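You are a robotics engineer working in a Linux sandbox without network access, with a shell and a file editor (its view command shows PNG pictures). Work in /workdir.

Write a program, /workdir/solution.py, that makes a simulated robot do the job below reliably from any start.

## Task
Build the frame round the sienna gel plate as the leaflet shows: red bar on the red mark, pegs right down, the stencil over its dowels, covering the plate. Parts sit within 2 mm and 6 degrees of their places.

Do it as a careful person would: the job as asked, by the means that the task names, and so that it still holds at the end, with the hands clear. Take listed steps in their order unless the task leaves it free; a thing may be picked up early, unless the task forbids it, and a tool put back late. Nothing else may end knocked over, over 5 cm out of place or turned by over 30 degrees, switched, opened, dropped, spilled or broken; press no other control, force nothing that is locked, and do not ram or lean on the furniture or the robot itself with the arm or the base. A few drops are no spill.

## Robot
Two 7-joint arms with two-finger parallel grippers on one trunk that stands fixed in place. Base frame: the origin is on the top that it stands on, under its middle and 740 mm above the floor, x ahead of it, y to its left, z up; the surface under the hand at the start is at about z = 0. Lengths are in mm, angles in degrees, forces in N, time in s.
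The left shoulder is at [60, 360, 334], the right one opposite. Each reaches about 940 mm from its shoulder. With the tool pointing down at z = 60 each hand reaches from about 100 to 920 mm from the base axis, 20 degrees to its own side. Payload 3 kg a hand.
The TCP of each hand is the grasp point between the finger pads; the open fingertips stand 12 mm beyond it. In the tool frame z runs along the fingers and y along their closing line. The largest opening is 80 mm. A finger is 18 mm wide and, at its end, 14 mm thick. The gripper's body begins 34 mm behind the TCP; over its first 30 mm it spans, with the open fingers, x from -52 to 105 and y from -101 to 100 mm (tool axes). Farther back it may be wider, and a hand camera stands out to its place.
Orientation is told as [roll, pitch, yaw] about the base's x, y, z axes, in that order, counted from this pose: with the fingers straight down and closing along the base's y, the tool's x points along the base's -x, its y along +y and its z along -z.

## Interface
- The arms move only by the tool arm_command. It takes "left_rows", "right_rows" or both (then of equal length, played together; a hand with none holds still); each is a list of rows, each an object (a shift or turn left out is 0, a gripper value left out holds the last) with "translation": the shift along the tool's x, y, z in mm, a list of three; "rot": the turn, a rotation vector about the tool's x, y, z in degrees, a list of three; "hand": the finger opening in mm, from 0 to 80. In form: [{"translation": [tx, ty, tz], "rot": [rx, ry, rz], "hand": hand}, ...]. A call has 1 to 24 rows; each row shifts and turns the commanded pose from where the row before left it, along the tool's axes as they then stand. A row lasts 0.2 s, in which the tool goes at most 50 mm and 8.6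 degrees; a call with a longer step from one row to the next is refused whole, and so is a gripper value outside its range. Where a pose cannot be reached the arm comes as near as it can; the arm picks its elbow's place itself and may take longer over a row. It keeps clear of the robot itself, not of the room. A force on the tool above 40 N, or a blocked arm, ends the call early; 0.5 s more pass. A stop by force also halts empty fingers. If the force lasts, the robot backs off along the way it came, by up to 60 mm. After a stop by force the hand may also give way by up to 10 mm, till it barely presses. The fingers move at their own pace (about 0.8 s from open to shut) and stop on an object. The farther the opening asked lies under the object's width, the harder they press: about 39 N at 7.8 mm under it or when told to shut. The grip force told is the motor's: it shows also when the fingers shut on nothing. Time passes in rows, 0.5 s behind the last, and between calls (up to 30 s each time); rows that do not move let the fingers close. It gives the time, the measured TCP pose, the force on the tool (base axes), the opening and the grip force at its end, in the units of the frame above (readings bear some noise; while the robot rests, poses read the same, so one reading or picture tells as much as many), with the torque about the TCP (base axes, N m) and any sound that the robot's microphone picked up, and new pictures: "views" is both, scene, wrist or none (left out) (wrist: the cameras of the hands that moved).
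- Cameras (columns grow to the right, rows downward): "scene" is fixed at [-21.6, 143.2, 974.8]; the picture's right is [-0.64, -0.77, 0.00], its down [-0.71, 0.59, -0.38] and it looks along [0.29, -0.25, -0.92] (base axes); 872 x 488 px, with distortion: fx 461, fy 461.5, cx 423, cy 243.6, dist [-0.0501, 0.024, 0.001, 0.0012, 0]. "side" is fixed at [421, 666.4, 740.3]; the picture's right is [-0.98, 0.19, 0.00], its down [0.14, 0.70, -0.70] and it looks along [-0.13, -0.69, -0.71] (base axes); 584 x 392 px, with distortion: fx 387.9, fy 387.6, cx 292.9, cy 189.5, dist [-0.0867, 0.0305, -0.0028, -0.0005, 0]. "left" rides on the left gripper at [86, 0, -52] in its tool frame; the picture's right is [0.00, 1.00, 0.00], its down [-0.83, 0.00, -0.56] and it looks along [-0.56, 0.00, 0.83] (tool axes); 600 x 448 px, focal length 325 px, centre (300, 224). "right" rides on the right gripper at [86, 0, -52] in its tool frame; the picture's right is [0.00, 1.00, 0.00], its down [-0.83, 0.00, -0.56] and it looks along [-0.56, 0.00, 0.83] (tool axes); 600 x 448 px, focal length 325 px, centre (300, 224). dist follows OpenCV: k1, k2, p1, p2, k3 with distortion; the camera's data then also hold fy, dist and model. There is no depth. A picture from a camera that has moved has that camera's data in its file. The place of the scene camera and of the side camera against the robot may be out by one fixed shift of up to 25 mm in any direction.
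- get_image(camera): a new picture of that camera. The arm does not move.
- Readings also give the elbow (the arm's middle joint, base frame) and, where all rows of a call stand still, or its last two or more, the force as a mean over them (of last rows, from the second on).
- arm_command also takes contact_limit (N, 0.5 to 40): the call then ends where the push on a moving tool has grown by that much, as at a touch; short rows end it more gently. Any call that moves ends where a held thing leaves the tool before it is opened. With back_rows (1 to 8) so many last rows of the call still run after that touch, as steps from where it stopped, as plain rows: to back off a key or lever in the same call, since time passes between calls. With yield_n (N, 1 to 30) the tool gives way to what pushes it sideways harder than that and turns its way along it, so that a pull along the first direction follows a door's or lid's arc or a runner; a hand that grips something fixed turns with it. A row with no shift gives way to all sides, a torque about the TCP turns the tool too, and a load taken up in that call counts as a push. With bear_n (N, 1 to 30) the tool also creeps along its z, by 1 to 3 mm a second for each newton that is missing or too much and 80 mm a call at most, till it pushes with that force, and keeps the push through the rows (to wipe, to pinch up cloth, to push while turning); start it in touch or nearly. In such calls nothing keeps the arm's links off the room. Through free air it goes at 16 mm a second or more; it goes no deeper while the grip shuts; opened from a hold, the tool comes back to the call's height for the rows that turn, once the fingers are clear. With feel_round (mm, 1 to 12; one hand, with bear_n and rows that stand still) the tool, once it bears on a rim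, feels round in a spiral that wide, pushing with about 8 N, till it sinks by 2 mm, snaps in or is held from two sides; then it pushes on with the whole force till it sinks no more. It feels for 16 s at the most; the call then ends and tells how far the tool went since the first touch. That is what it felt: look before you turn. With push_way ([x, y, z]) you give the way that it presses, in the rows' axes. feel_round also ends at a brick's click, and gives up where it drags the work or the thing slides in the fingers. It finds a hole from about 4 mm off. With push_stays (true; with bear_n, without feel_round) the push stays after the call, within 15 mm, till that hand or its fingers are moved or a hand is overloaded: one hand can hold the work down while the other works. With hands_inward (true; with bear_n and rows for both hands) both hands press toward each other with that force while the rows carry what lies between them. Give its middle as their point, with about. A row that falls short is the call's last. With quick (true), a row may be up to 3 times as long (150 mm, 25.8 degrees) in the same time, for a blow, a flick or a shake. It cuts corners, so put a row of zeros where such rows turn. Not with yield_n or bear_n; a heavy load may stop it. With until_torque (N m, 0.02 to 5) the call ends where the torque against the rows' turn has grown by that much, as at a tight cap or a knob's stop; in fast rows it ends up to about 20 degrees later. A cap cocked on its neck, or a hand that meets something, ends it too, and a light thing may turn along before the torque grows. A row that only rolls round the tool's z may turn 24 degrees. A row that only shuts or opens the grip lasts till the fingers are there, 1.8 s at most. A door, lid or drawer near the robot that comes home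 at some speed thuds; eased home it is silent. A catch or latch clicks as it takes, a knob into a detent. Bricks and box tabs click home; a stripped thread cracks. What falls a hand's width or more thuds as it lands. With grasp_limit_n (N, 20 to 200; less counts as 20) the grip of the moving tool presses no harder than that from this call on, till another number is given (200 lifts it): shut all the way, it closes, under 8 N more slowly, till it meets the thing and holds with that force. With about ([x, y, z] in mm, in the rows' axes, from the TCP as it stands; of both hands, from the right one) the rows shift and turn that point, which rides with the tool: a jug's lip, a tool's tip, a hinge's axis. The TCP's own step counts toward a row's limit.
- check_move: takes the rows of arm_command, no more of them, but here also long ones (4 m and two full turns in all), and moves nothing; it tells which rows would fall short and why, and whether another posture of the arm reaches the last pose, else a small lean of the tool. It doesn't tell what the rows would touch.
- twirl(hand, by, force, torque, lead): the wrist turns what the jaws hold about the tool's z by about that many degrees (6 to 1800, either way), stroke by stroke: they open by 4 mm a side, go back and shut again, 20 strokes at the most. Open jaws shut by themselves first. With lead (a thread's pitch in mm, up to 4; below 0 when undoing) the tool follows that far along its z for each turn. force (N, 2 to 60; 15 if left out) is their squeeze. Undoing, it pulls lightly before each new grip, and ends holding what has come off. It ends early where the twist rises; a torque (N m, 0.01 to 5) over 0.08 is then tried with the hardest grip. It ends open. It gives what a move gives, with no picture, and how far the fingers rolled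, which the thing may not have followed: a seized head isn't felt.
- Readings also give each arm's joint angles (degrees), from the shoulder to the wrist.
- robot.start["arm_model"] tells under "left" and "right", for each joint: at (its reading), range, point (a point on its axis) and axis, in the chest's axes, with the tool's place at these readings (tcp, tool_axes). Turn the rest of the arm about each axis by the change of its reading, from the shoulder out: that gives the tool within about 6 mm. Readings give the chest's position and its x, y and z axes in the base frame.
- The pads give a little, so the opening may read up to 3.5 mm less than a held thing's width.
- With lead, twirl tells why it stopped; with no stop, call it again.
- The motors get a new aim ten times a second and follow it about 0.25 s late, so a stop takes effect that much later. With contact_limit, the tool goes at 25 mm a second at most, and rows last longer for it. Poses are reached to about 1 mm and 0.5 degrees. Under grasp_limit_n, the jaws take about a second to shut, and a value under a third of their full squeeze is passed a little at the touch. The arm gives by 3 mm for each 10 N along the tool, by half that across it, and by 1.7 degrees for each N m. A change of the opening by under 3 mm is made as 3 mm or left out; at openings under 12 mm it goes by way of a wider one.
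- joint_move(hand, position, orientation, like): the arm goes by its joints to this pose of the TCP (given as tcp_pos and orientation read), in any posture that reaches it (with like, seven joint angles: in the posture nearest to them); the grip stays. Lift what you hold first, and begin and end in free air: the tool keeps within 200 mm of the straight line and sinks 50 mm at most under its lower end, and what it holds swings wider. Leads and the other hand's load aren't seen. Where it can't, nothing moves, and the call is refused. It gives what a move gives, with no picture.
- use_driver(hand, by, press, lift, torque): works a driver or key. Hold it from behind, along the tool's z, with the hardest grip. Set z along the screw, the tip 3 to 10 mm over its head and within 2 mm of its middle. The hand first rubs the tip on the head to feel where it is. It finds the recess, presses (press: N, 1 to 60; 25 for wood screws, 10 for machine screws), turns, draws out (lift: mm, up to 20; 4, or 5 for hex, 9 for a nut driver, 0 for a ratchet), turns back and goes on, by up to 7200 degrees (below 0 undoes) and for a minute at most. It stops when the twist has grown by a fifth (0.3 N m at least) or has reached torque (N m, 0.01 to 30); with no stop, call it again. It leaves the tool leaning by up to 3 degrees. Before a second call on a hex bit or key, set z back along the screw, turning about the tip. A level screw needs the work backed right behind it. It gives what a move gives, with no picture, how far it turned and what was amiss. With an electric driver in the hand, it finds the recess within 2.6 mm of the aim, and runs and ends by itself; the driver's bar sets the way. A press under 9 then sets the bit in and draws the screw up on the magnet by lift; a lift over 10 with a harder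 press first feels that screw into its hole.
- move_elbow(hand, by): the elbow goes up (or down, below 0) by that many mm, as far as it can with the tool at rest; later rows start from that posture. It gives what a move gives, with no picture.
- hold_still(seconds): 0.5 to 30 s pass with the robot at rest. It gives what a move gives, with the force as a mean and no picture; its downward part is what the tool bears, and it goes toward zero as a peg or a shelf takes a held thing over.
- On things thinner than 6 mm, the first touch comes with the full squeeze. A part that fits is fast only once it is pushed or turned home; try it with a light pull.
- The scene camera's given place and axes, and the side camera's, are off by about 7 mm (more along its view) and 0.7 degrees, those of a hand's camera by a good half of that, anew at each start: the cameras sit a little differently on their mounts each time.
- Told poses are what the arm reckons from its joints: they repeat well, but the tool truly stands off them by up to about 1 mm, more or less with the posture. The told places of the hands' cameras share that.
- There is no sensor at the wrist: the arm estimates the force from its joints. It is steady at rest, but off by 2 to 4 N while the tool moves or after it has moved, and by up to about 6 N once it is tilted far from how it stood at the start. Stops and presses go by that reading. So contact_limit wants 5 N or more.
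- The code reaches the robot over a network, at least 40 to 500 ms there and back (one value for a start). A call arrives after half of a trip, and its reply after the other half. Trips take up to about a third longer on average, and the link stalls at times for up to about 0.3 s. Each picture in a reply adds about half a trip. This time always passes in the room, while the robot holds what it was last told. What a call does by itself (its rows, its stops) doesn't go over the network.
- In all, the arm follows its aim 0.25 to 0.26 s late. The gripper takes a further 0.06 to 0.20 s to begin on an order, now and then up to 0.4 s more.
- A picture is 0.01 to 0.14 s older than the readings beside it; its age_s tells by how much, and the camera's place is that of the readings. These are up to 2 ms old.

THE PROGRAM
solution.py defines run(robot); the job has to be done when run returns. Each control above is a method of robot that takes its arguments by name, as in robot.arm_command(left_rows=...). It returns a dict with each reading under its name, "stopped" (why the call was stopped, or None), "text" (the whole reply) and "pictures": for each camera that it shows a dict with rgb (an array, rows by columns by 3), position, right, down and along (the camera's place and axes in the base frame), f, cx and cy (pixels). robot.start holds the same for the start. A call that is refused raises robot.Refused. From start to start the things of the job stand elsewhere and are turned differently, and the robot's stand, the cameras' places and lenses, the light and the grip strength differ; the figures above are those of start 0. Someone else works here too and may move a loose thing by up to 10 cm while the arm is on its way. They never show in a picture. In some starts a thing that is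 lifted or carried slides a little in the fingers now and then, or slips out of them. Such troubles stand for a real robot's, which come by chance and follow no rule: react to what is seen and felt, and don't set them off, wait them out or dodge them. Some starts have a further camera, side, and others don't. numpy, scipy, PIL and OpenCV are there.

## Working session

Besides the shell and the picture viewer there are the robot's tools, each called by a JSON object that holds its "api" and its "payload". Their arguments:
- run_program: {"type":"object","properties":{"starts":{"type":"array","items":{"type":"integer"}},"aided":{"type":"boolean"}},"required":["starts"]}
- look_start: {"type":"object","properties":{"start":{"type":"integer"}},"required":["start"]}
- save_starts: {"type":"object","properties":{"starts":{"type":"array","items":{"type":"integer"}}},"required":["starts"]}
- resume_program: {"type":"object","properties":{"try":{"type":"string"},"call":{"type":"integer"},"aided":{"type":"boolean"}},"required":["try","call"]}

Start 0 reads:
time_s: 0.0
left_tcp_pos: [522.6, 165.9, 283.0]
left_orientation: [0.0, 0.0, 0.0]
left_force: [0.0, 0.0, 0.0]
left_wrist_torque: [0.0, 0.0, 0.0]
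left_grip_width: 80.1
left_grip_force: 0.1
left_joint angles: [12.1, -4.6, 10.5, 131.6, 1.1, 52.9, 22.0]
left_elbow: [111.0, 334.1, 656.0]
right_tcp_pos: [591.5, -233.1, 263.7]
right_orientation: [0.0, -0.2, 0.2]
right_force: [0.0, 0.0, 0.0]
right_wrist_torque: [0.0, 0.0, 0.0]
right_grip_width: 80.1
right_grip_force: 0.0
right_joint angles: [9.2, 4.2, 4.3, 124.1, -0.5, 51.6, 13.6]
right_elbow: [163.1, -337.0, 642.9]
chest position: [0.1, -0.0, 334.1]
chest axes: [[1.0, 0.0, 0.0], [0.0, 1.0, 0.0], [0.0, 0.0, 1.0]]
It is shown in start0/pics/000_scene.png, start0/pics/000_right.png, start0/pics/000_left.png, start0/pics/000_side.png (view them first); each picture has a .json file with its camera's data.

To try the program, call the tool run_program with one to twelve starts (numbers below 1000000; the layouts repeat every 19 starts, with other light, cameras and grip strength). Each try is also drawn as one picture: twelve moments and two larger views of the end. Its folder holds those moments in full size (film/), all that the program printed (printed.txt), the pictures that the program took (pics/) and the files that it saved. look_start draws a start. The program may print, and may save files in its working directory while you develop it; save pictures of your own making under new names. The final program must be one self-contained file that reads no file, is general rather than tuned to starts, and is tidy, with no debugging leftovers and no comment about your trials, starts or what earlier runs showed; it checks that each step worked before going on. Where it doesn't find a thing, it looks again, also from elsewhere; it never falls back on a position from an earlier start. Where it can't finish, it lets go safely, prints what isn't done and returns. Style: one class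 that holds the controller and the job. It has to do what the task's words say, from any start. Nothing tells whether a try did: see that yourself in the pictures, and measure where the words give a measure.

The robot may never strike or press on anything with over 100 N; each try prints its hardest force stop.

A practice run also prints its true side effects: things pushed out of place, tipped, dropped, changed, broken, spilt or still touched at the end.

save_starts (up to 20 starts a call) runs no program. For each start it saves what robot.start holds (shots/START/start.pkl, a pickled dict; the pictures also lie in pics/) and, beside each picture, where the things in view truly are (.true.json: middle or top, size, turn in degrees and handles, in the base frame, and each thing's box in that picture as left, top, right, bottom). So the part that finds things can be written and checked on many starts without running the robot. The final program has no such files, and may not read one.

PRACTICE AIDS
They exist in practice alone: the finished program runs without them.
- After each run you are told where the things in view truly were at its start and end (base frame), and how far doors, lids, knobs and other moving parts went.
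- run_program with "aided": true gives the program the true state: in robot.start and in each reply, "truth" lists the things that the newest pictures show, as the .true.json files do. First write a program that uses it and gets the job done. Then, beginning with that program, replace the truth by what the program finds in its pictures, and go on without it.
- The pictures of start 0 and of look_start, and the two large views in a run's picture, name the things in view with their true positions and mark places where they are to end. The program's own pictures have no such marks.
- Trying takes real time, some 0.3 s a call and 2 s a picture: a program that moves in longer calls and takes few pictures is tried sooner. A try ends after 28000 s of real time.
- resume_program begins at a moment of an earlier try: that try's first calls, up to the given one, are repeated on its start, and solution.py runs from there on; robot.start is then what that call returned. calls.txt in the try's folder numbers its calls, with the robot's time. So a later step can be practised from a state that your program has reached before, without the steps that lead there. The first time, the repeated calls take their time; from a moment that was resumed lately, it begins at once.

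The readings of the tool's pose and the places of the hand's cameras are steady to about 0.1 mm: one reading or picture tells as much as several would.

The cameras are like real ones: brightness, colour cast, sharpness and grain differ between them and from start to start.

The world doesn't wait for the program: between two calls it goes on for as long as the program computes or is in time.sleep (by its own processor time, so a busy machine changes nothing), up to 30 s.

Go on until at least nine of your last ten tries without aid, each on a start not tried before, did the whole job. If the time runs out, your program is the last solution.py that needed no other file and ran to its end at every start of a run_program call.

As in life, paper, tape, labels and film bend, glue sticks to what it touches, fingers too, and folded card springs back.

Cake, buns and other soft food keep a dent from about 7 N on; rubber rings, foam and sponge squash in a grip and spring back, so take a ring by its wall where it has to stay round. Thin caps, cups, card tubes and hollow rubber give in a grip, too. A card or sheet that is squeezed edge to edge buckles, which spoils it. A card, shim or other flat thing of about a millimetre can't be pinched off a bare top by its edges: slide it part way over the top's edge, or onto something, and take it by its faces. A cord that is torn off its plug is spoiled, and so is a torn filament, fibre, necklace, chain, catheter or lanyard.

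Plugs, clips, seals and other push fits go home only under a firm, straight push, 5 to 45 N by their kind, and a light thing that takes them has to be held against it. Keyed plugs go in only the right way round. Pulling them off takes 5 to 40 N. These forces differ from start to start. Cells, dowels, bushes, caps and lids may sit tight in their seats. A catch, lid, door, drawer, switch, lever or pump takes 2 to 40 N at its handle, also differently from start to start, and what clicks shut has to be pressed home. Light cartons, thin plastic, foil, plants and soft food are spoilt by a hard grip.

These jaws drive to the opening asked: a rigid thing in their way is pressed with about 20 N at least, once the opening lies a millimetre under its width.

```bash
cd /workdir; ls -laR . | head -50; cat start0/pics/*.json; nproc; python3 -V; pip list 2>/dev/null
```

```text
.:
total 16
drwxr-xr-x  4 agent agent 4096 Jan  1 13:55 .
drwxr-xr-x 22 root  root  4096 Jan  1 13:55 ..
drwxr-xr-x  2 agent agent 4096 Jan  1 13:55 pics
drwxr-xr-x  3 agent agent 4096 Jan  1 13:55 start0

./pics:
total 8
drwxr-xr-x 2 agent agent 4096 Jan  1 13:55 .
drwxr-xr-x 4 agent agent 4096 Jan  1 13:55 ..

./start0:
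total 12
drwxr-xr-x 3 agent agent 4096 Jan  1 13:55 .
drwxr-xr-x 4 agent agent 4096 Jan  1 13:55 ..
drwxr-xr-x 2 agent agent 4096 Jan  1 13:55 pics

./start0/pics:
total 1544
drwxr-xr-x 2 agent agent   4096 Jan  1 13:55 .
drwxr-xr-x 3 agent agent   4096 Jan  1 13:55 ..
-rw-r--r-- 1 agent agent    193 Jan  1  1970 000_left.json
-rw-r--r-- 1 agent agent 385942 Jan  1  1970 000_left.png
-rw-r--r-- 1 agent agent    194 Jan  1  1970 000_right.json
-rw-r--r-- 1 agent agent 271803 Jan  1  1970 000_right.png
-rw-r--r-- 1 agent agent    272 Jan  1  1970 000_scene.json
-rw-r--r-- 1 agent agent 553252 Jan  1  1970 000_scene.png
-rw-r--r-- 1 agent agent    275 Jan  1  1970 000_side.json
-rw-r--r-- 1 agent agent 334992 Jan  1  1970 000_side.png
{"position": [435.0, 166.9, 334.4], "right": [0.0014, 1.0, -0.001], "down": [0.8275, -0.0007, 0.5615], "along": [0.5615, -0.0017, -0.8275], "f": 324.6, "cx": 300.0, "cy": 224.0, "age_s": 0.049}{"position": [505.0, -231.0, 315.6], "right": [-0.0022, 1.0, -0.0006], "down": [0.8259, 0.0022, 0.5639], "along": [0.5639, 0.0007, -0.8259], "f": 324.6, "cx": 300.0, "cy": 224.0, "age_s": 0.042}{"position": [-21.6, 143.2, 974.8], "right": [-0.6432, -0.7657, 0.0], "down": [-0.7076, 0.5944, -0.3821], "along": [0.2926, -0.2458, -0.9241], "f": 461.0, "cx": 423.0, "cy": 243.6, "fy": 461.5, "dist": [-0.0501, 0.024, 0.001, 0.0012, 0], "model": "radial", "age_s": 0.028}{"position": [421.0, 666.4, 740.3], "right": [-0.9816, 0.1908, 0.0], "down": [0.1364, 0.7017, -0.6993], "along": [-0.1334, -0.6865, -0.7148], "f": 387.9, "cx": 292.9, "cy": 189.5, "fy": 387.6, "dist": [-0.0867, 0.0305, -0.0028, -0.0005, 0], "model": "radial", "age_s": 0.034}2
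Python 3.13.15
```

View /workdir/start0/pics/000_scene.png

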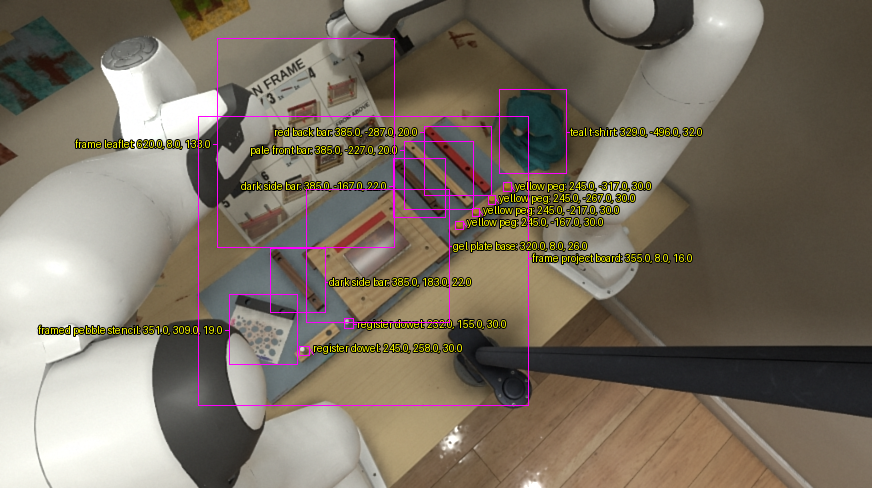

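View /workdir/start0/pics/000_right.png

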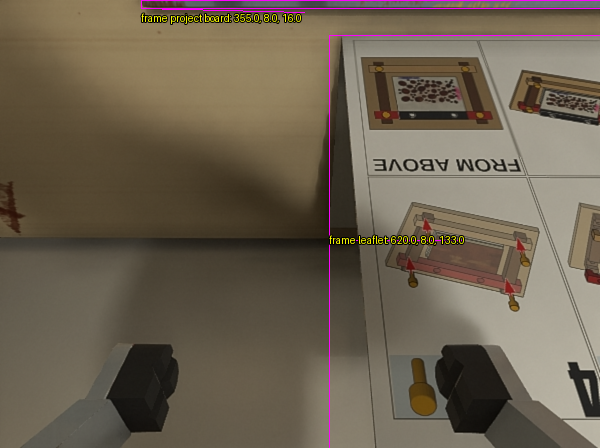

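View /workdir/start0/pics/000_left.png

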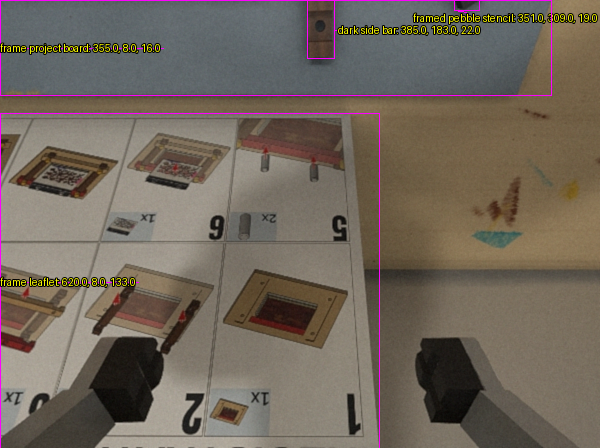

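View /workdir/start0/pics/000_side.png

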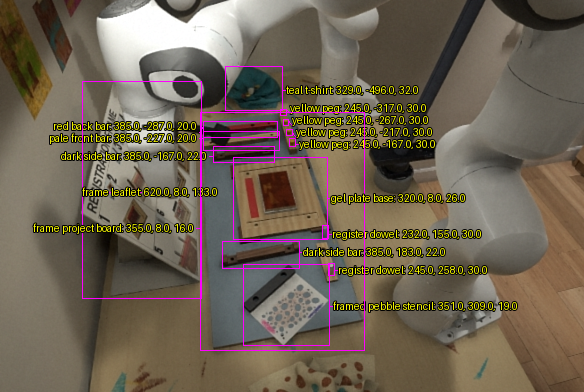

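{"api": "save_starts", "payload": {"starts": [0,1,2,3,4,5,6,7]}}

```text
shots/0: start.pkl, pics/000_scene.true.json, pics/000_right.true.json, pics/000_left.true.json, pics/000_side.true.json
shots/1: start.pkl, pics/000_scene.true.json, pics/000_right.true.json, pics/000_left.true.json, pics/000_side.true.json
shots/2: start.pkl, pics/000_scene.true.json, pics/000_right.true.json, pics/000_left.true.json, pics/000_side.true.json
shots/3: start.pkl, pics/000_scene.true.json, pics/000_right.true.json, pics/000_left.true.json, pics/000_side.true.json
shots/4: start.pkl, pics/000_scene.true.json, pics/000_right.true.json, pics/000_left.true.json, pics/000_side.true.json
shots/5: start.pkl, pics/000_scene.true.json, pics/000_right.true.json, pics/000_left.true.json, pics/000_side.true.json
shots/6: start.pkl, pics/000_scene.true.json, pics/000_right.true.json, pics/000_left.true.json, pics/000_side.true.json
shots/7: start.pkl, pics/000_scene.true.json, pics/000_right.true.json, pics/000_left.true.json, pics/000_side.true.json
```

```bash
cd /workdir; ls shots/0 shots/0/pics; cat shots/0/pics/000_scene.true.json; echo; python3 -c "
import pickle
d=pickle.load(open('shots/0/start.pkl','rb'))
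for k,v in d.items():
    if k=='pictures':
        for c,p in v.items(): print(c,{kk:(vv if kk!='rgb' else vv.shape) for kk,vv in p.items()})
    else: print(k,v)
"
```

```text
shots/0:
pics
start.pkl

shots/0/pics:
000_left.json
000_left.png
000_left.true.json
000_right.json
000_right.png
000_right.true.json
000_scene.json
000_scene.png
000_scene.true.json
000_side.json
000_side.png
000_side.true.json
{"time_s": 0.0, "things": [{"name": "dark side bar", "centre": [385.0, 183.0, 22.0], "size": [20.0, 172.0, 19.0], "yaw": -88.0, "tilt": 0, "foot_top_z": [12.0, 31.0], "box": [270, 248, 325, 312]}, {"name": "dark side bar", "centre": [385.0, -167.0, 22.0], "size": [20.0, 172.0, 19.0], "yaw": -92.0, "tilt": 0, "foot_top_z": [12.0, 31.0], "box": [393, 158, 445, 217]}, {"name": "pale front bar", "centre": [385.0, -227.0, 20.0], "size": [224.0, 20.0, 16.0], "yaw": 1.0, "tilt": 0, "foot_top_z": [12.0, 28.0], "box": [404, 141, 473, 209]}, {"name": "red back bar", "centre": [385.0, -287.0, 20.0], "size": [224.0, 20.0, 16.0], "yaw": -1.0, "tilt": 0, "foot_top_z": [12.0, 28.0], "box": [424, 126, 491, 195]}, {"name": "yellow peg", "centre": [245.0, -167.0, 30.0], "size": [16.0, 16.0, 35.0], "yaw": -90.0, "tilt": 0, "foot_top_z": [12.0, 47.0], "box": [455, 221, 463, 229]}, {"name": "yellow peg", "centre": [245.0, -217.0, 30.0], "size": [16.0, 16.0, 35.0], "yaw": -90.0, "tilt": 0, "foot_top_z": [12.0, 47.0], "box": [472, 208, 479, 216]}, {"name": "yellow peg", "centre": [245.0, -267.0, 30.0], "size": [16.0, 16.0, 35.0], "yaw": -90.0, "tilt": 0, "foot_top_z": [12.0, 47.0], "box": [488, 195, 495, 204]}, {"name": "yellow peg", "centre": [245.0, -317.0, 30.0], "size": [16.0, 16.0, 35.0], "yaw": -90.0, "tilt": 0, "foot_top_z": [12.0, 47.0], "box": [503, 182, 511, 191]}, {"name": "register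 dowel", "centre": [232.0, 155.0, 30.0], "size": [12.0, 12.0, 36.0], "yaw": 81.0, "tilt": 0, "foot_top_z": [12.0, 48.0], "box": [344, 318, 353, 328]}, {"name": "register dowel", "centre": [245.0, 258.0, 30.0], "size": [12.0, 12.0, 36.0], "yaw": -90.0, "tilt": 0, "foot_top_z": [12.0, 48.0], "box": [299, 346, 309, 355]}, {"name": "framed pebble stencil", "centre": [351.0, 309.0, 19.0], "size": [132.0, 116.0, 13.0], "yaw": -145.0, "tilt": 0, "foot_top_z": [12.0, 25.0], "box": [229, 294, 297, 364]}, {"name": "frame leaflet", "centre": [620.0, 8.0, 133.0], "size": [420.0, 193.0, 265.0], "yaw": -90.0, "tilt": 0, "foot_top_z": [0.0, 265.0], "box": [217, 38, 394, 247]}, {"name": "frame project board", "centre": [355.0, 8.0, 16.0], "size": [730.0, 300.0, 32.0], "yaw": -90.0, "tilt": 0, "foot_top_z": [0.0, 32.0], "box": [198, 116, 528, 405]}, {"name": "gel plate base", "centre": [320.0, 8.0, 26.0], "size": [250.0, 200.0, 28.0], "yaw": -90.0, "tilt": 0, "foot_top_z": [12.0, 40.0], "box": [306, 189, 449, 322]}, {"name": "teal t-shirt", "centre": [329.0, -496.0, 32.0], "corners": [[222.0, -495.0, 10.0], [373.0, -612.0, 10.0], [438.0, -519.0, 2.0], [254.0, -397.0, 3.0]], "top_z": 110.0, "own_corners": [[241.0, -504.0, 2.0], [314.0, -491.0, 1.0], [374.0, -594.0, 1.0], [270.0, -420.0, 1.0]], "lies_open": 0.21, "neck": [416.0, -519.0, 2.0], "box": [499, 89, 566, 173]}]}
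stopped None
text time_s: 0.0
left_tcp_pos: [522.6, 165.9, 283.0]
left_orientation: [0.0, 0.0, 0.0]
left_force: [0.0, 0.0, 0.0]
left_wrist_torque: [0.0, 0.0, 0.0]
left_grip_width: 80.1
left_grip_force: 0.1
left_joint angles: [12.1, -4.6, 10.5, 131.6, 1.1, 52.9, 22.0]
left_elbow: [111.0, 334.1, 656.0]
right_tcp_pos: [591.5, -233.1, 263.7]
right_orientation: [0.0, -0.2, 0.2]
right_force: [0.0, 0.0, 0.0]
right_wrist_torque: [0.0, 0.0, 0.0]
right_grip_width: 80.1
right_grip_force: 0.0
right_joint angles: [9.2, 4.2, 4.3, 124.1, -0.5, 51.6, 13.6]
right_elbow: [163.1, -337.0, 642.9]
chest position: [0.1, -0.0, 334.1]
chest axes: [[1.0, 0.0, 0.0], [0.0, 1.0, 0.0], [0.0, 0.0, 1.0]]
time_s 0.0
left_tcp_pos [522.6, 165.9, 283.0]
left_orientation [0.0, 0.0, 0.0]
left_force [0.0, 0.0, 0.0]
left_wrist_torque [0.0, 0.0, 0.0]
left_grip_width 80.1
left_grip_force 0.1
left_joint angles [12.1, -4.6, 10.5, 131.6, 1.1, 52.9, 22.0]
left_elbow [111.0, 334.1, 656.0]
right_tcp_pos [591.5, -233.1, 263.7]
right_orientation [0.0, -0.2, 0.2]
right_force [0.0, 0.0, 0.0]
right_wrist_torque [0.0, 0.0, 0.0]
right_grip_width 80.1
right_grip_force 0.0
right_joint angles [9.2, 4.2, 4.3, 124.1, -0.5, 51.6, 13.6]
right_elbow [163.1, -337.0, 642.9]
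chest position [0.1, -0.0, 334.1]
chest axes [[1.0, 0.0, 0.0], [0.0, 1.0, 0.0], [0.0, 0.0, 1.0]]
scene {'position': array([-21.6, 143.2, 974.8]), 'right': array([-0.6432, -0.7657,  0.    ]), 'down': array([-0.7076,  0.5944, -0.3821]), 'along': array([ 0.2926, -0.2458, -0.9241]), 'f': 461.0, 'cx': 423.0, 'cy': 243.6, 'fy': 461.5, 'dist': array([-0.0501,  0.024 ,  0.001 ,  0.0012,  0.    ]), 'model': 'radial', 'age_s': 0.028, 'rgb': (488, 872, 3)}
right {'position': array([ 505. , -231. ,  315.6]), 'right': array([-2.2e-03,  1.0e+00, -6.0e-04]), 'down': array([0.8259, 0.0022, 0.5639]), 'along': array([ 5.639e-01,  7.000e-04, -8.259e-01]), 'f': 324.6, 'cx': 300.0, 'cy': 224.0, 'age_s': 0.042, 'rgb': (448, 600, 3)}
left {'position': array([435. , 166.9, 334.4]), 'right': array([ 0.0014,  1.    , -0.001 ]), 'down': array([ 8.275e-01, -7.000e-04,  5.615e-01]), 'along': array([ 0.5615, -0.0017, -0.8275]), 'f': 324.6, 'cx': 300.0, 'cy': 224.0, 'age_s': 0.049, 'rgb': (448, 600, 3)}
side {'position': array([421. , 666.4, 740.3]), 'right': array([-0.9816,  0.1908,  0.    ]), 'down': array([ 0.1364,  0.7017, -0.6993]), 'along': array([-0.1334, -0.6865, -0.7148]), 'f': 387.9, 'cx': 292.9, 'cy': 189.5, 'fy': 387.6, 'dist': array([-0.0867,  0.0305, -0.0028, -0.0005,  0.    ]), 'model': 'radial', 'age_s': 0.034, 'rgb': (392, 584, 3)}
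arm_model {'left': {'at': [12.11, -4.58, 10.53, 131.56, 1.07, 52.93, 21.97], 'range': [[-164.0, 164.0], [-99.0, 99.0], [-164.0, 164.0], [6.0, 174.0], [-164.0, 164.0], [-33.0, 179.0], [-209.0, 119.0]], 'point': [[60.0, 360.0, 0.0], [60.0, 360.0, 0.0], [35.3, 365.3, 315.0], [111.2, 333.6, 321.5], [441.0, 198.9, 156.0], [441.0, 198.9, 156.0], [522.6, 166.0, 49.0]], 'axis': [[0.0, 0.0, -1.0], [0.2098, 0.9778, 0.0], [0.0781, -0.0168, -0.9968], [0.3843, 0.9231, 0.0146], [-0.7402, 0.2986, 0.6025], [0.374, 0.9275, -0.0002], [-0.0003, 0.0004, 1.0]], 'slides': [False, False, False, False, False, False, False], 'tcp': [522.6, 166.0, -51.0], 'tool_axes': [[-1.0, -0.0002, -0.0002], [-0.0002, 1.0, -0.0004], [0.0003, -0.0004, -1.0]]}, 'right': {'at': [9.24, 4.16, 4.25, 124.07, -0.48, 51.6, 13.58], 'range': [[-164.0, 164.0], [-99.0, 99.0], [-164.0, 164.0], [6.0, 174.0], [-164.0, 164.0], [-33.0, 179.0], [-209.0, 119.0]], 'point': [[60.0, -360.0, 0.0], [60.0, -360.0, 0.0], [82.7, -356.3, 315.2], [162.7, -337.1, 309.2], [505.4, -254.0, 136.4], [505.4, -254.0, 136.4], [591.3, -233.1, 29.7]], 'axis': [[0.0, 0.0, 1.0], [-0.1606, 0.987, 0.0], [0.0717, 0.0117, 0.9974], [-0.2331, 0.9724, 0.0054], [0.7632, 0.1864, -0.6187], [-0.2381, 0.9712, -0.0012], [0.0032, -0.0004, -1.0]], 'slides': [False, False, False, False, False, False, False], 'tcp': [591.6, -233.1, -70.3], 'tool_axes': [[-1.0, -0.0033, -0.0032], [-0.0033, 1.0, -0.0004], [0.0032, -0.0004, -1.0]]}}
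```

```bash
cd /workdir; python3 -c "
import cv2,numpy as np
ims=[cv2.imread(f'shots/{i}/pics/000_scene.png') for i in range(8)]
print([i.shape for i in ims])
ims=[cv2.resize(i,(872,488)) for i in ims]
cv2.imwrite('/tmp/m0.png',np.vstack([np.hstack(ims[0:2]),np.hstack(ims[2:4])]))
cv2.imwrite('/tmp/m1.png',np.vstack([np.hstack(ims[4:6]),np.hstack(ims[6:8])]))
print(cv2.__version__)
"
```

```text
[(488, 872, 3), (488, 872, 3), (488, 872, 3), (488, 872, 3), (488, 872, 3), (488, 872, 3), (488, 872, 3), (488, 872, 3)]
4.12.0
```

View /tmp/m0.png

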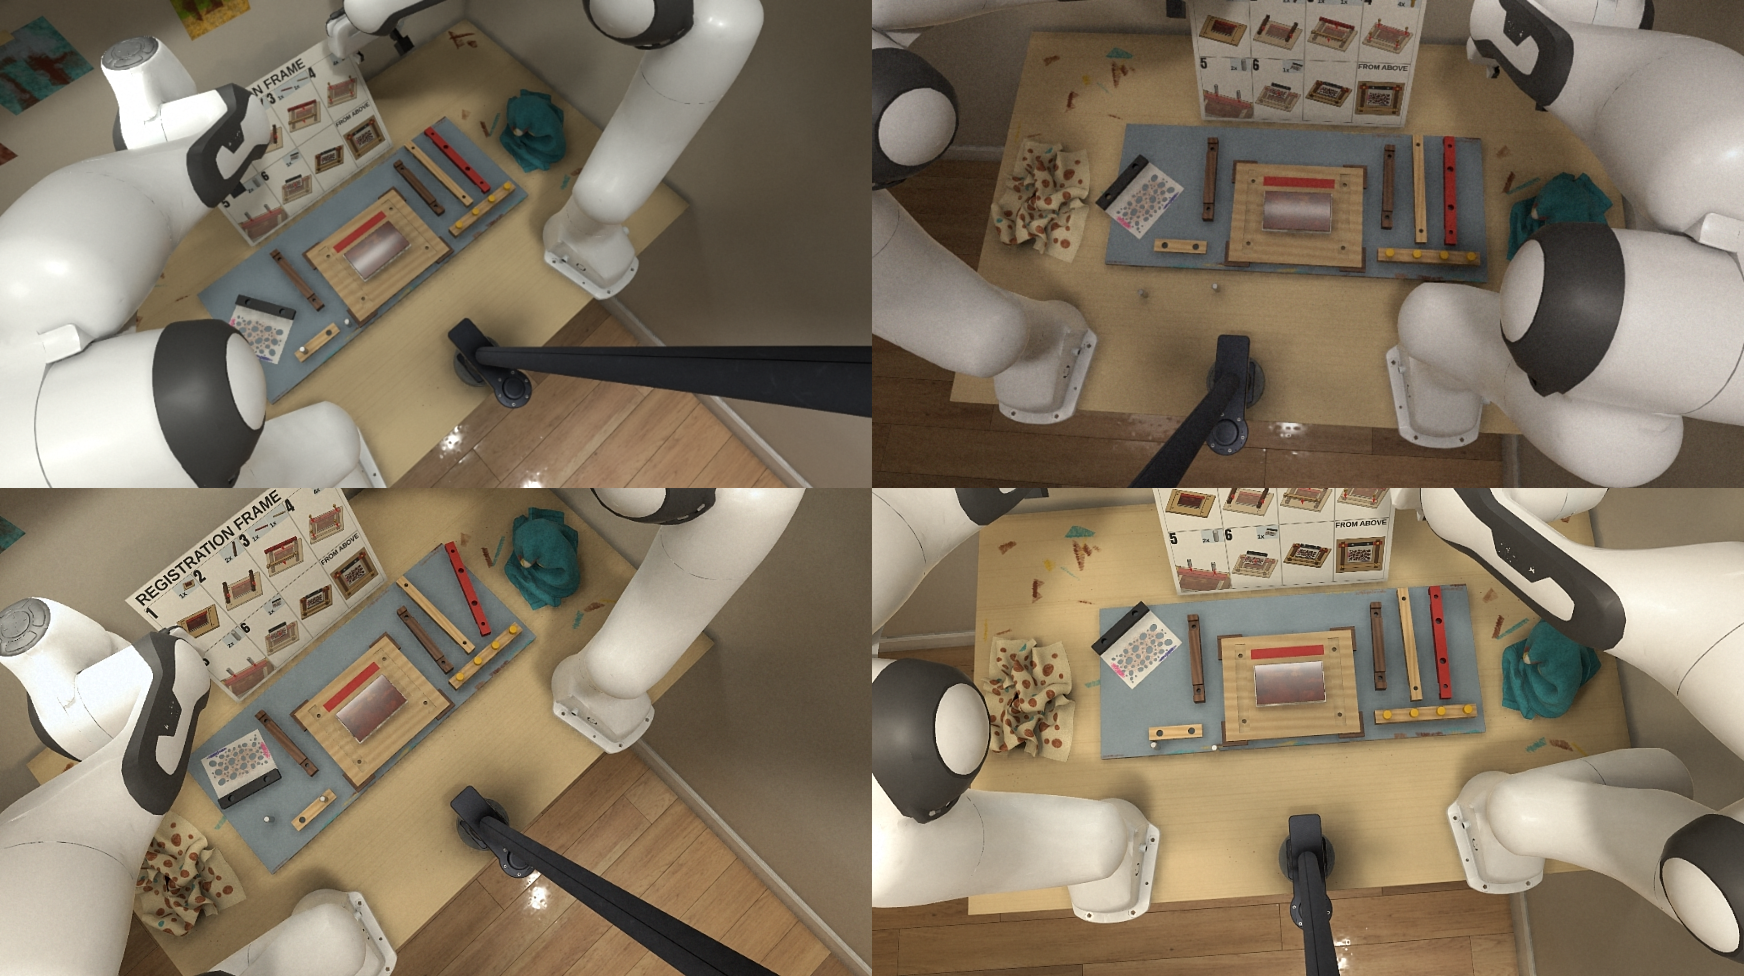

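View /tmp/m1.png

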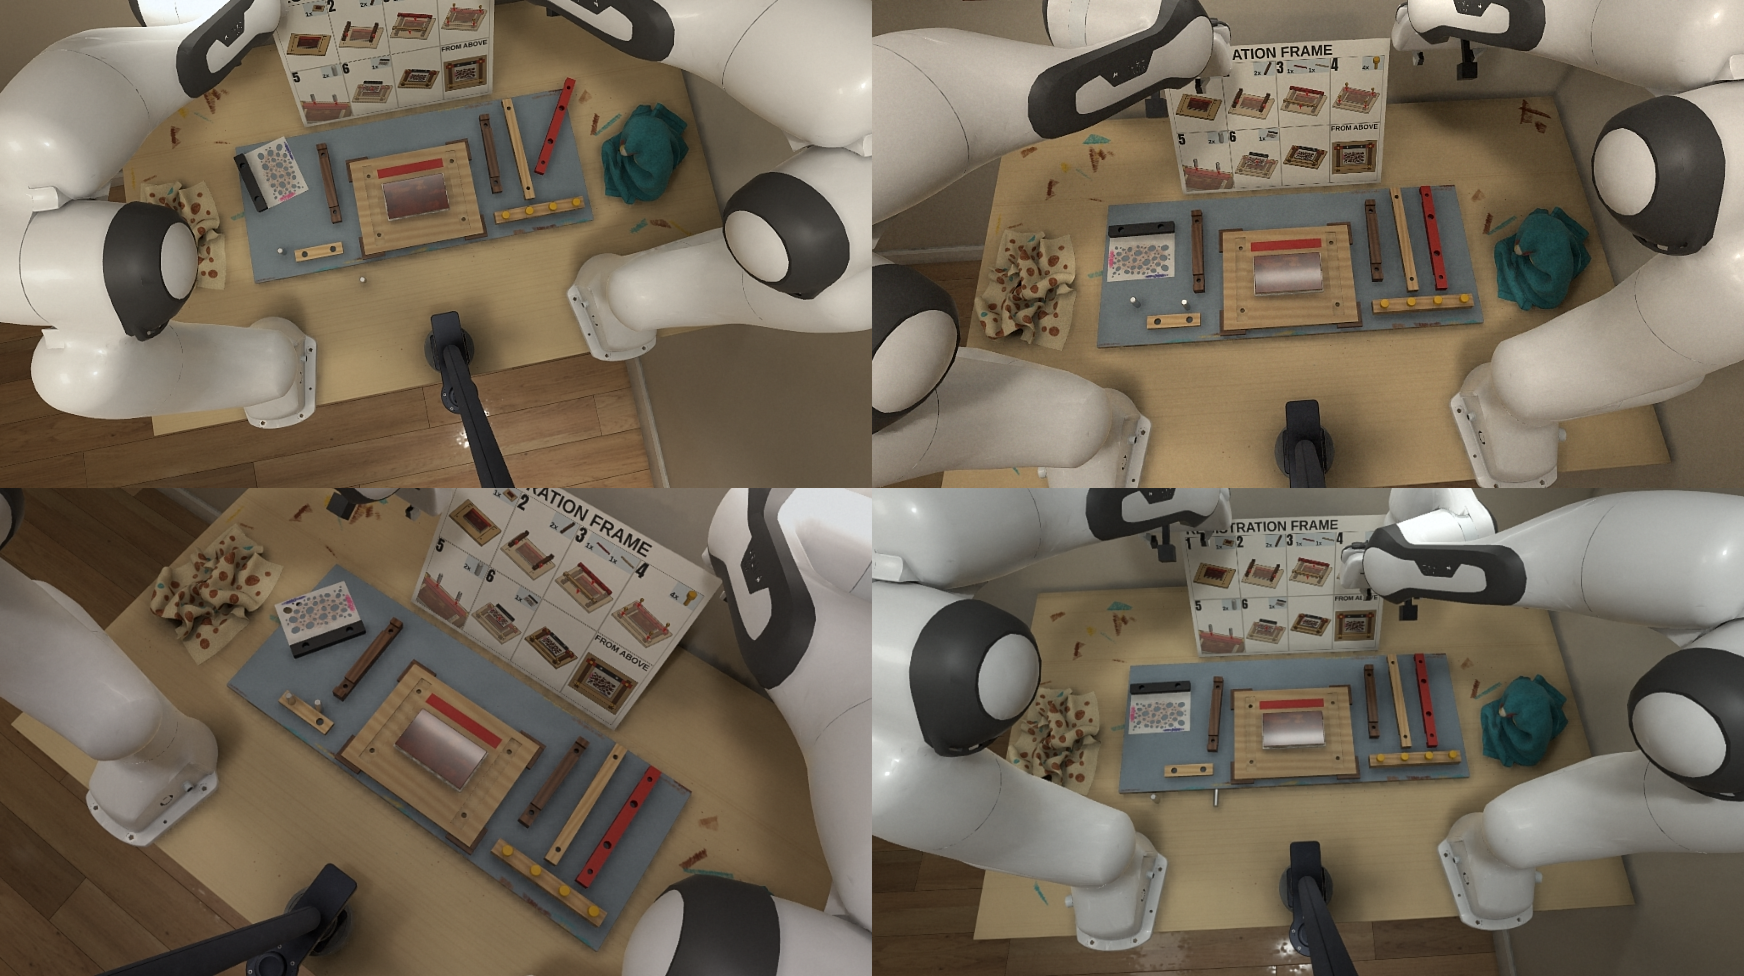

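{"api": "save_starts", "payload": {"starts": [8,9,10,11,12,13,14,15,16,17,18,19,20,26,38,45]}}

```text
shots/8: start.pkl, pics/000_scene.true.json, pics/000_right.true.json, pics/000_left.true.json, pics/000_side.true.json
shots/9: start.pkl, pics/000_scene.true.json, pics/000_right.true.json, pics/000_left.true.json, pics/000_side.true.json
shots/10: start.pkl, pics/000_scene.true.json, pics/000_right.true.json, pics/000_left.true.json, pics/000_side.true.json
shots/11: start.pkl, pics/000_scene.true.json, pics/000_right.true.json, pics/000_left.true.json, pics/000_side.true.json
shots/12: start.pkl, pics/000_scene.true.json, pics/000_right.true.json, pics/000_left.true.json, pics/000_side.true.json
shots/13: start.pkl, pics/000_scene.true.json, pics/000_right.true.json, pics/000_left.true.json, pics/000_side.true.json
shots/14: start.pkl, pics/000_scene.true.json, pics/000_right.true.json, pics/000_left.true.json, pics/000_side.true.json
shots/15: start.pkl, pics/000_scene.true.json, pics/000_right.true.json, pics/000_left.true.json, pics/000_side.true.json
shots/16: start.pkl, pics/000_scene.true.json, pics/000_right.true.json, pics/000_left.true.json, pics/000_side.true.json
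shots/17: start.pkl, pics/000_scene.true.json, pics/000_right.true.json, pics/000_left.true.json, pics/000_side.true.json
shots/18: start.pkl, pics/000_scene.true.json, pics/000_right.true.json, pics/000_left.true.json, pics/000_side.true.json
shots/19: start.pkl, pics/000_scene.true.json, pics/000_right.true.json, pics/000_left.true.json, pics/000_side.true.json
shots/20: start.pkl, pics/000_scene.true.json, pics/000_right.true.json, pics/000_left.true.json, pics/000_side.true.json
shots/26: start.pkl, pics/000_scene.true.json, pics/000_right.true.json, pics/000_left.true.json, pics/000_side.true.json
shots/38: start.pkl, pics/000_scene.true.json, pics/000_right.true.json, pics/000_left.true.json, pics/000_side.true.json
shots/45: start.pkl, pics/000_scene.true.json, pics/000_right.true.json, pics/000_left.true.json, pics/000_side.true.json
```

```bash
cd /workdir; cat > /tmp/tab.py <<'E'
import json,glob,pickle,os
for s in sorted(int(x) for x in os.listdir('shots')):
    d=pickle.load(open(f'shots/{s}/start.pkl','rb'))
    th={}
    for f in glob.glob(f'shots/{s}/pics/*.true.json'):
        for t in json.load(open(f))['things']:
            if 'centre' in t: th[(t['name'],tuple(t['centre']))]=t
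    print('==',s,d['left_tcp_pos'],d['left_orientation'],d['right_tcp_pos'],d['right_orientation'],list(d['pictures']), d['pictures']['scene']['position'], d['pictures']['left']['f'],d['pictures']['right']['f'], d['chest position'])
    o=[]
    for k,t in sorted(th.items()):
        if 'peg' in k[0] and t['tilt']==0: o.append('peg%s'%([int(x) for x in t['centre']]));continue
        if 'shirt' in k[0] : continue
        o.append('%s%s y%d%s'%(k[0].split()[-2][:5]+k[0].split()[-1][:3],[int(x) for x in t['centre']],t.get('yaw',0),' TILT%s'%t['tilt'] if t.get('tilt') else ''))
    print('  ',' '.join(o).replace(', ',','))
E
python3 /tmp/tab.py
```

```text
== 0 [522.6, 165.9, 283.0] [0.0, 0.0, 0.0] [591.5, -233.1, 263.7] [0.0, -0.2, 0.2] ['scene', 'right', 'left', 'side'] [-21.6 143.2 974.8] 324.6 324.6 [0.1, -0.0, 334.1]
   sidebar[385,-167,22] y-92 sidebar[385,183,22] y-88 framelea[620,8,133] y-90 projeboa[355,8,16] y-90 pebblste[351,309,19] y-145 platebas[320,8,26] y-90 frontbar[385,-227,20] y1 backbar[385,-287,20] y-1 regisdow[232,155,30] y81 regisdow[245,258,30] y-90 peg[245,-317,30] peg[245,-267,30] peg[245,-217,30] peg[245,-167,30]
== 1 [624.5, 100.8, 263.7] [0.0, 0.0, 0.1] [473.7, -433.6, 289.8] [0.0, 0.0, 0.0] ['scene', 'right', 'left', 'side'] [ -22.6 -100.   996.2] 324.6 324.6 [0.1, -0.1, 333.9]
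   sidebar[385,-267,22] y-92 sidebar[385,83,22] y-88 framelea[620,-92,133] y-90 projeboa[355,-92,16] y-90 pebblste[344,220,19] y-35 platebas[320,-92,26] y-90 frontbar[385,-327,20] y1 backbar[385,-387,20] y-1 regisdow[150,188,18] y4 regisdow[168,52,18] y78 peg[245,-417,30] peg[245,-367,30] peg[245,-317,30] peg[245,-267,30]
== 2 [498.7, 254.3, 268.9] [0.0, 0.0, 0.0] [641.7, -239.6, 310.8] [0.0, 0.0, 0.0] ['scene', 'right', 'left', 'side'] [  88.6   85.  1015.7] 324.6 324.6 [0.0, 0.1, 333.9]
   sidebar[358,-173,22] y85 sidebar[385,183,22] y-88 framelea[619,-3,133] y-91 projeboa[355,8,16] y-90 pebblste[410,287,19] y77 platebas[320,8,26] y-90 frontbar[385,-227,20] y1 backbar[383,-320,20] y-22 regisdow[245,198,30] y-90 regisdow[288,304,30] y9 spottclo[332,521,15] y0 peg[245,-317,30] peg[245,-267,30] peg[245,-217,30] peg[245,-167,30]
== 3 [609.8, 328.3, 322.6] [0.0, -0.1, -0.1] [463.4, -236.1, 356.3] [0.0, 0.0, 0.0] ['scene', 'right', 'left', 'side'] [  78.8   18.8 1048.4] 324.6 324.6 [-0.1, -0.1, 334.0]
   sidebar[385,-167,22] y-92 sidebar[385,183,22] y-88 framelea[620,8,133] y-90 projeboa[355,8,16] y-90 pebblste[422,298,19] y-49 platebas[320,8,26] y-90 frontbar[385,-227,20] y1 backbar[385,-287,20] y-1 regisdow[206,153,30] y176 regisdow[219,264,30] y-11 peg[245,-317,30] peg[245,-267,30] peg[245,-217,30] peg[245,-167,30]
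== 4 [622.0, 266.5, 256.3] [0.0, 0.0, 0.1] [565.2, -227.6, 342.8] [0.0, 0.0, 0.0] ['scene', 'right', 'left', 'side'] [  86.6   57.6 1075.9] 324.6 324.6 [-0.0, -0.1, 334.0]
   sidebar[385,-167,22] y-92 sidebar[385,183,22] y-88 framelea[620,8,133] y-90 pebblste[430,303,19] y15 frontbar[385,-227,20] y1 backbar[421,-318,20] y149 regisdow[170,147,18] y-137 regisdow[258,301,30] y-134 peg[245,-317,30] peg[245,-267,30] peg[245,-217,30] peg[245,-167,30]
== 5 [512.5, 172.6, 351.5] [0.0, 0.0, 0.0] [612.3, -287.9, 278.6] [0.0, 0.0, 0.1] ['scene', 'right', 'left', 'side'] [-37.1  -3.2 985.2] 324.6 324.6 [-0.1, 0.1, 334.2]
   sidebar[385,-167,22] y-92 sidebar[385,183,22] y-88 framelea[620,8,133] y-90 projeboa[355,8,16] y-90 pebblste[393,297,19] y-89 platebas[320,8,26] y-90 frontbar[385,-227,20] y1 backbar[385,-287,20] y-1 regisdow[271,203,30] y-175 regisdow[282,299,30] y34 peg[245,-317,30] peg[245,-267,30] peg[245,-217,30] peg[245,-167,30]
== 6 [520.8, 255.5, 258.8] [0.0, 0.0, 0.1] [593.4, -258.8, 347.4] [0.0, 0.2, 0.2] ['scene', 'right', 'left', 'side'] [  23.8 -154.   995.2] 324.6 324.6 [0.0, 0.1, 334.1]
   sidebar[383,203,22] y91 sidebar[385,-167,22] y-92 framelea[620,8,133] y-90 projeboa[355,8,16] y-90 pebblste[397,323,19] y148 platebas[320,8,26] y-90 frontbar[385,-227,20] y1 backbar[385,-287,20] y-1 regisdow[245,258,30] y-90 regisdow[263,212,30] y85 spottclo[332,521,15] y0 peg[245,-317,30] peg[245,-267,30] peg[245,-217,30] peg[245,-167,30]
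== 7 [584.1, 204.0, 307.7] [0.0, 0.0, 0.0] [483.7, -179.8, 264.5] [0.0, -0.1, -0.1] ['scene', 'right', 'left', 'side'] [-54.2  16.2 964.1] 324.6 324.6 [-0.0, -0.2, 333.9]
   sidebar[370,174,22] y-94 sidebar[385,-167,22] y-92 framelea[620,8,133] y-90 projeboa[355,8,16] y-90 pebblste[393,297,19] y-89 platebas[320,8,26] y-90 frontbar[385,-227,20] y1 backbar[385,-287,20] y-1 regisdow[187,173,6] y-92 TILT90 regisdow[187,294,18] y-29 peg[245,-317,30] peg[245,-267,30] peg[245,-217,30] peg[245,-167,30]
== 8 [547.4, 259.1, 356.9] [0.0, 0.0, 0.1] [510.6, -262.8, 321.5] [0.0, 0.0, 0.0] ['scene', 'right', 'left', 'side'] [  63.1  -41.1 1084.4] 324.6 324.6 [0.0, 0.2, 334.1]
   sidebar[381,170,22] y-85 sidebar[385,-167,22] y-92 framelea[620,8,133] y-90 projeboa[355,8,16] y-90 pebblste[356,312,19] y-148 platebas[320,8,26] y-90 frontbar[385,-227,20] y1 backbar[401,-292,20] y15 regisdow[158,142,18] y-83 regisdow[188,283,18] y80 peg[245,-317,30] peg[245,-267,30] peg[245,-217,30] peg[245,-167,30]
== 9 [645.9, 207.6, 288.0] [0.0, 0.0, 0.0] [515.6, -267.8, 303.7] [0.0, 0.0, 0.1] ['scene', 'right', 'left', 'side'] [-41.8  82.6 972. ] 324.6 324.6 [-0.0, 0.0, 334.0]
   sidebar[385,-167,22] y-92 sidebar[385,183,22] y-88 framelea[620,8,133] y-90 projeboa[355,8,16] y-90 pebblste[413,316,19] y-159 platebas[320,8,26] y-90 frontbar[385,-227,20] y1 backbar[385,-287,20] y-1 regisdow[195,173,18] y-33 regisdow[289,298,30] y103 peg[245,-317,30] peg[245,-267,30] peg[245,-217,30] peg[245,-167,30]
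== 10 [568.2, 213.6, 297.7] [0.0, 0.0, 0.0] [573.0, -255.7, 341.9] [0.0, 0.0, 0.0] ['scene', 'right', 'left', 'side'] [ -54.9   10.6 1056.7] 324.6 324.6 [0.2, 0.2, 333.9]
   sidebar[367,210,22] y93 sidebar[385,-167,22] y-92 framelea[620,8,133] y-90 projeboa[355,8,16] y-90 pebblste[408,346,27] y-11 TILT17 platebas[320,8,26] y-90 frontbar[385,-227,20] y1 backbar[419,-301,20] y-171 regisdow[167,273,18] y1 regisdow[171,174,18] y99 peg[245,-317,30] peg[245,-267,30] peg[245,-217,30] peg[245,-167,30]
== 11 [522.0, 211.3, 350.5] [0.0, 0.0, 0.1] [612.4, -293.1, 326.8] [0.1, 0.1, 0.1] ['scene', 'right', 'left', 'side'] [ -27.8  -43.6 1024.8] 324.6 324.6 [0.0, -0.0, 334.0]
   sidebar[385,183,22] y-88 sidebar[403,-167,22] y97 framelea[620,8,133] y-90 projeboa[355,8,16] y-90 pebblste[403,301,19] y99 platebas[320,8,26] y-90 frontbar[385,-227,20] y1 backbar[385,-287,20] y-1 regisdow[214,154,30] y-22 regisdow[234,292,30] y-59 peg[245,-317,30] peg[245,-267,30] peg[245,-217,30] peg[245,-167,30]
== 12 [586.9, 229.4, 327.2] [0.0, 0.1, 0.0] [572.5, -223.1, 322.1] [0.0, 0.0, 0.0] ['scene', 'right', 'left', 'side'] [  53.9   12.1 1016.2] 324.6 324.6 [0.0, 0.1, 334.0]
   sidebar[385,-167,22] y-92 sidebar[385,183,22] y-88 framelea[620,8,133] y-90 projeboa[355,8,16] y-90 pebblste[424,362,22] y1 TILT15 frontbar[385,-227,20] y1 backbar[385,-287,20] y-1 regisdow[240,297,30] y-136 regisdow[284,222,30] y-55 peg[245,-317,30] peg[245,-267,30] peg[245,-217,30] peg[245,-167,30]
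== 13 [476.4, 227.2, 286.4] [0.0, 0.0, 0.0] [483.0, -251.0, 359.5] [0.0, 0.0, 0.0] ['scene', 'right', 'left', 'side'] [ -64.4   97.8 1036.2] 324.6 324.6 [0.1, 0.0, 334.1]
   sidebar[385,-167,22] y-92 sidebar[385,183,22] y-88 framelea[620,8,133] y-90 projeboa[355,8,16] y-90 pebblste[415,303,19] y-140 platebas[320,8,26] y-90 frontbar[385,-227,20] y1 backbar[385,-287,20] y-1 regisdow[148,141,18] y-40 regisdow[198,258,18] y-14 spottclo[332,521,15] y0 peg[245,-317,30] peg[245,-267,30] peg[245,-217,30] peg[245,-167,30]
== 14 [594.5, 77.5, 285.7] [0.0, 0.0, 0.0] [542.3, -430.4, 340.1] [0.0, 0.0, 0.0] ['scene', 'right', 'left', 'side'] [  94.9 -153.5 1057.9] 324.6 324.6 [-0.1, 0.0, 333.9]
   sidebar[385,-267,22] y-92 sidebar[420,118,22] y-96 framelea[620,-92,133] y-90 projeboa[355,-92,16] y-90 pebblste[486,219,19] y94 platebas[320,-92,26] y-90 frontbar[385,-327,20] y1 backbar[414,-418,20] y161 regisdow[245,98,30] y-90 regisdow[279,202,30] y-7 peg[245,-417,30] peg[245,-367,30] peg[245,-317,30] peg[245,-267,30]
== 15 [608.3, 20.6, 275.1] [0.0, 0.0, 0.1] [480.0, -415.4, 269.0] [0.0, 0.0, 0.0] ['scene', 'right', 'left', 'side'] [ 109.9  -98.3 1007.3] 324.6 324.6 [-0.1, -0.0, 334.1]
   sidebar[385,-267,22] y-92 sidebar[385,83,22] y-88 framelea[620,-92,133] y-90 projeboa[355,-92,16] y-90 pebblste[404,191,19] y-85 platebas[320,-92,26] y-90 frontbar[385,-327,20] y1 backbar[385,-387,20] y-1 regisdow[170,205,18] y47 regisdow[177,57,18] y35 peg[245,-367,30] peg[245,-317,30] peg[245,-267,30] peg[258,-455,30]
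== 16 [557.3, -54.4, 255.1] [0.0, 0.0, 0.0] [478.9, -471.1, 294.1] [0.0, 0.0, 0.1] ['scene', 'right', 'left', 'side'] [  96.6 -186.3 1048.2] 324.6 324.6 [0.1, 0.1, 333.9]
   sidebar[385,-317,22] y-92 sidebar[385,33,22] y-88 framelea[620,-142,133] y-90 projeboa[355,-142,16] y-90 pebblste[438,151,19] y8 platebas[320,-142,26] y-90 frontbar[385,-377,20] y1 backbar[385,-437,20] y-1 regisdow[154,22,18] y72 regisdow[279,143,30] y37 peg[245,-467,30] peg[245,-417,30] peg[245,-367,30] peg[245,-317,30]
== 17 [514.7, 2.0, 358.0] [0.0, 0.0, 0.1] [479.6, -481.7, 353.0] [0.0, 0.0, 0.1] ['scene', 'right', 'left', 'side'] [  32.8 -103.9 1096.7] 324.6 324.6 [0.0, -0.0, 334.1]
   sidebar[385,-267,22] y-92 sidebar[385,83,22] y-88 framelea[620,-92,133] y-90 projeboa[355,-92,16] y-90 pebblste[425,232,19] y65 platebas[320,-92,26] y-90 frontbar[385,-327,20] y1 backbar[421,-392,20] y-12 regisdow[150,58,18] y111 regisdow[187,163,18] y167 peg[245,-417,30] peg[245,-367,30] peg[245,-317,30] peg[245,-267,30]
== 18 [585.5, 201.3, 354.0] [-0.1, 0.0, -0.1] [606.7, -192.3, 331.6] [0.1, 0.1, 0.0] ['scene', 'right', 'left', 'side'] [  56.9  146.5 1020.6] 324.6 324.6 [0.0, -0.0, 334.0]
   sidebar[385,-167,22] y-92 sidebar[385,183,22] y-88 framelea[620,8,133] y-90 pebblste[393,297,19] y-89 frontbar[385,-227,20] y1 backbar[431,-327,20] y7 regisdow[186,268,6] y-89 TILT90 regisdow[254,163,30] y104 peg[245,-317,30] peg[245,-267,30] peg[245,-217,30] peg[245,-167,30]
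== 19 [497.6, 257.2, 252.6] [0.0, 0.0, 0.0] [585.0, -205.6, 339.1] [0.0, 0.0, 0.0] ['scene', 'right', 'left', 'side'] [  54.6   39.8 1010.5] 324.6 324.6 [-0.1, 0.0, 334.1]
   sidebar[385,-167,22] y-92 sidebar[385,183,22] y-88 framelea[620,8,133] y-90 projeboa[355,8,16] y-90 pebblste[351,309,19] y-145 platebas[320,8,26] y-90 frontbar[385,-227,20] y1 backbar[385,-287,20] y-1 regisdow[232,155,30] y81 regisdow[245,258,30] y-90 spottclo[332,521,15] y0 peg[245,-317,30] peg[245,-267,30] peg[245,-217,30] peg[245,-167,30]
== 20 [671.8, 27.5, 323.5] [0.0, 0.0, 0.0] [556.2, -410.5, 295.8] [-0.2, -0.1, 0.0] ['scene', 'right', 'left', 'side'] [  64.    -8.2 1027.5] 324.6 324.6 [-0.0, 0.0, 333.9]
   sidebar[385,-267,22] y-92 sidebar[385,83,22] y-88 framelea[620,-92,133] y-90 pebblste[344,220,19] y-35 frontbar[385,-327,20] y1 backbar[385,-387,20] y-1 regisdow[150,188,18] y4 regisdow[168,52,18] y78 peg[245,-417,30] peg[245,-367,30] peg[245,-317,30] peg[245,-267,30]
== 26 [508.8, 271.3, 339.5] [0.0, 0.0, 0.1] [512.9, -209.3, 284.2] [0.0, 0.0, 0.0] ['scene', 'right', 'left', 'side'] [-47.4  94.4 995.3] 324.6 324.6 [0.0, 0.1, 333.8]
   sidebar[370,174,22] y-94 sidebar[385,-167,22] y-92 framelea[620,8,133] y-90 projeboa[355,8,16] y-90 pebblste[393,297,19] y-89 platebas[320,8,26] y-90 frontbar[385,-227,20] y1 backbar[385,-287,20] y-1 regisdow[187,173,6] y-92 TILT90 regisdow[187,294,18] y-29 spottclo[332,521,15] y0 peg[245,-317,30] peg[245,-267,30] peg[245,-217,30] peg[245,-167,30]
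== 38 [516.2, 192.8, 291.9] [0.0, 0.0, 0.0] [631.5, -265.8, 286.4] [0.0, 0.0, 0.1] ['scene', 'right', 'left', 'side'] [  95.    35.  1037.8] 324.6 324.6 [-0.0, -0.1, 334.1]
   sidebar[385,-167,22] y-92 sidebar[385,183,22] y-88 framelea[620,8,133] y-90 projeboa[355,8,16] y-90 pebblste[351,309,19] y-145 platebas[320,8,26] y-90 frontbar[385,-227,20] y1 backbar[385,-287,20] y-1 regisdow[232,155,30] y81 regisdow[245,258,30] y-90 peg[245,-317,30] peg[245,-267,30] peg[245,-217,30] peg[245,-167,30]
== 45 [654.8, 240.9, 287.5] [0.0, 0.0, 0.0] [532.6, -172.9, 287.6] [0.0, 0.0, 0.0] ['scene', 'right', 'left', 'side'] [  67.7   33.  1001. ] 324.6 324.6 [-0.0, -0.1, 333.8]
   sidebar[370,174,22] y-94 sidebar[385,-167,22] y-92 framelea[620,8,133] y-90 projeboa[355,8,16] y-90 pebblste[393,297,19] y-89 platebas[320,8,26] y-90 frontbar[385,-227,20] y1 backbar[385,-287,20] y-1 regisdow[187,173,6] y-92 TILT90 regisdow[187,294,18] y-29 peg[245,-317,30] peg[245,-267,30] peg[245,-217,30] peg[245,-167,30]
```

```bash
cd /workdir; python3 -c "
import cv2,numpy as np
ims=[cv2.imread(f'shots/{i}/pics/000_scene.png') for i in range(8,20)]
ims=[cv2.resize(i,(654,366),interpolation=cv2.INTER_AREA) for i in ims]
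cv2.imwrite('/tmp/m0.png',np.vstack([np.hstack(ims[0:3]),np.hstack(ims[3:6]),np.hstack(ims[6:9]),np.hstack(ims[9:12])]))
"
```

```text
(no output)
```

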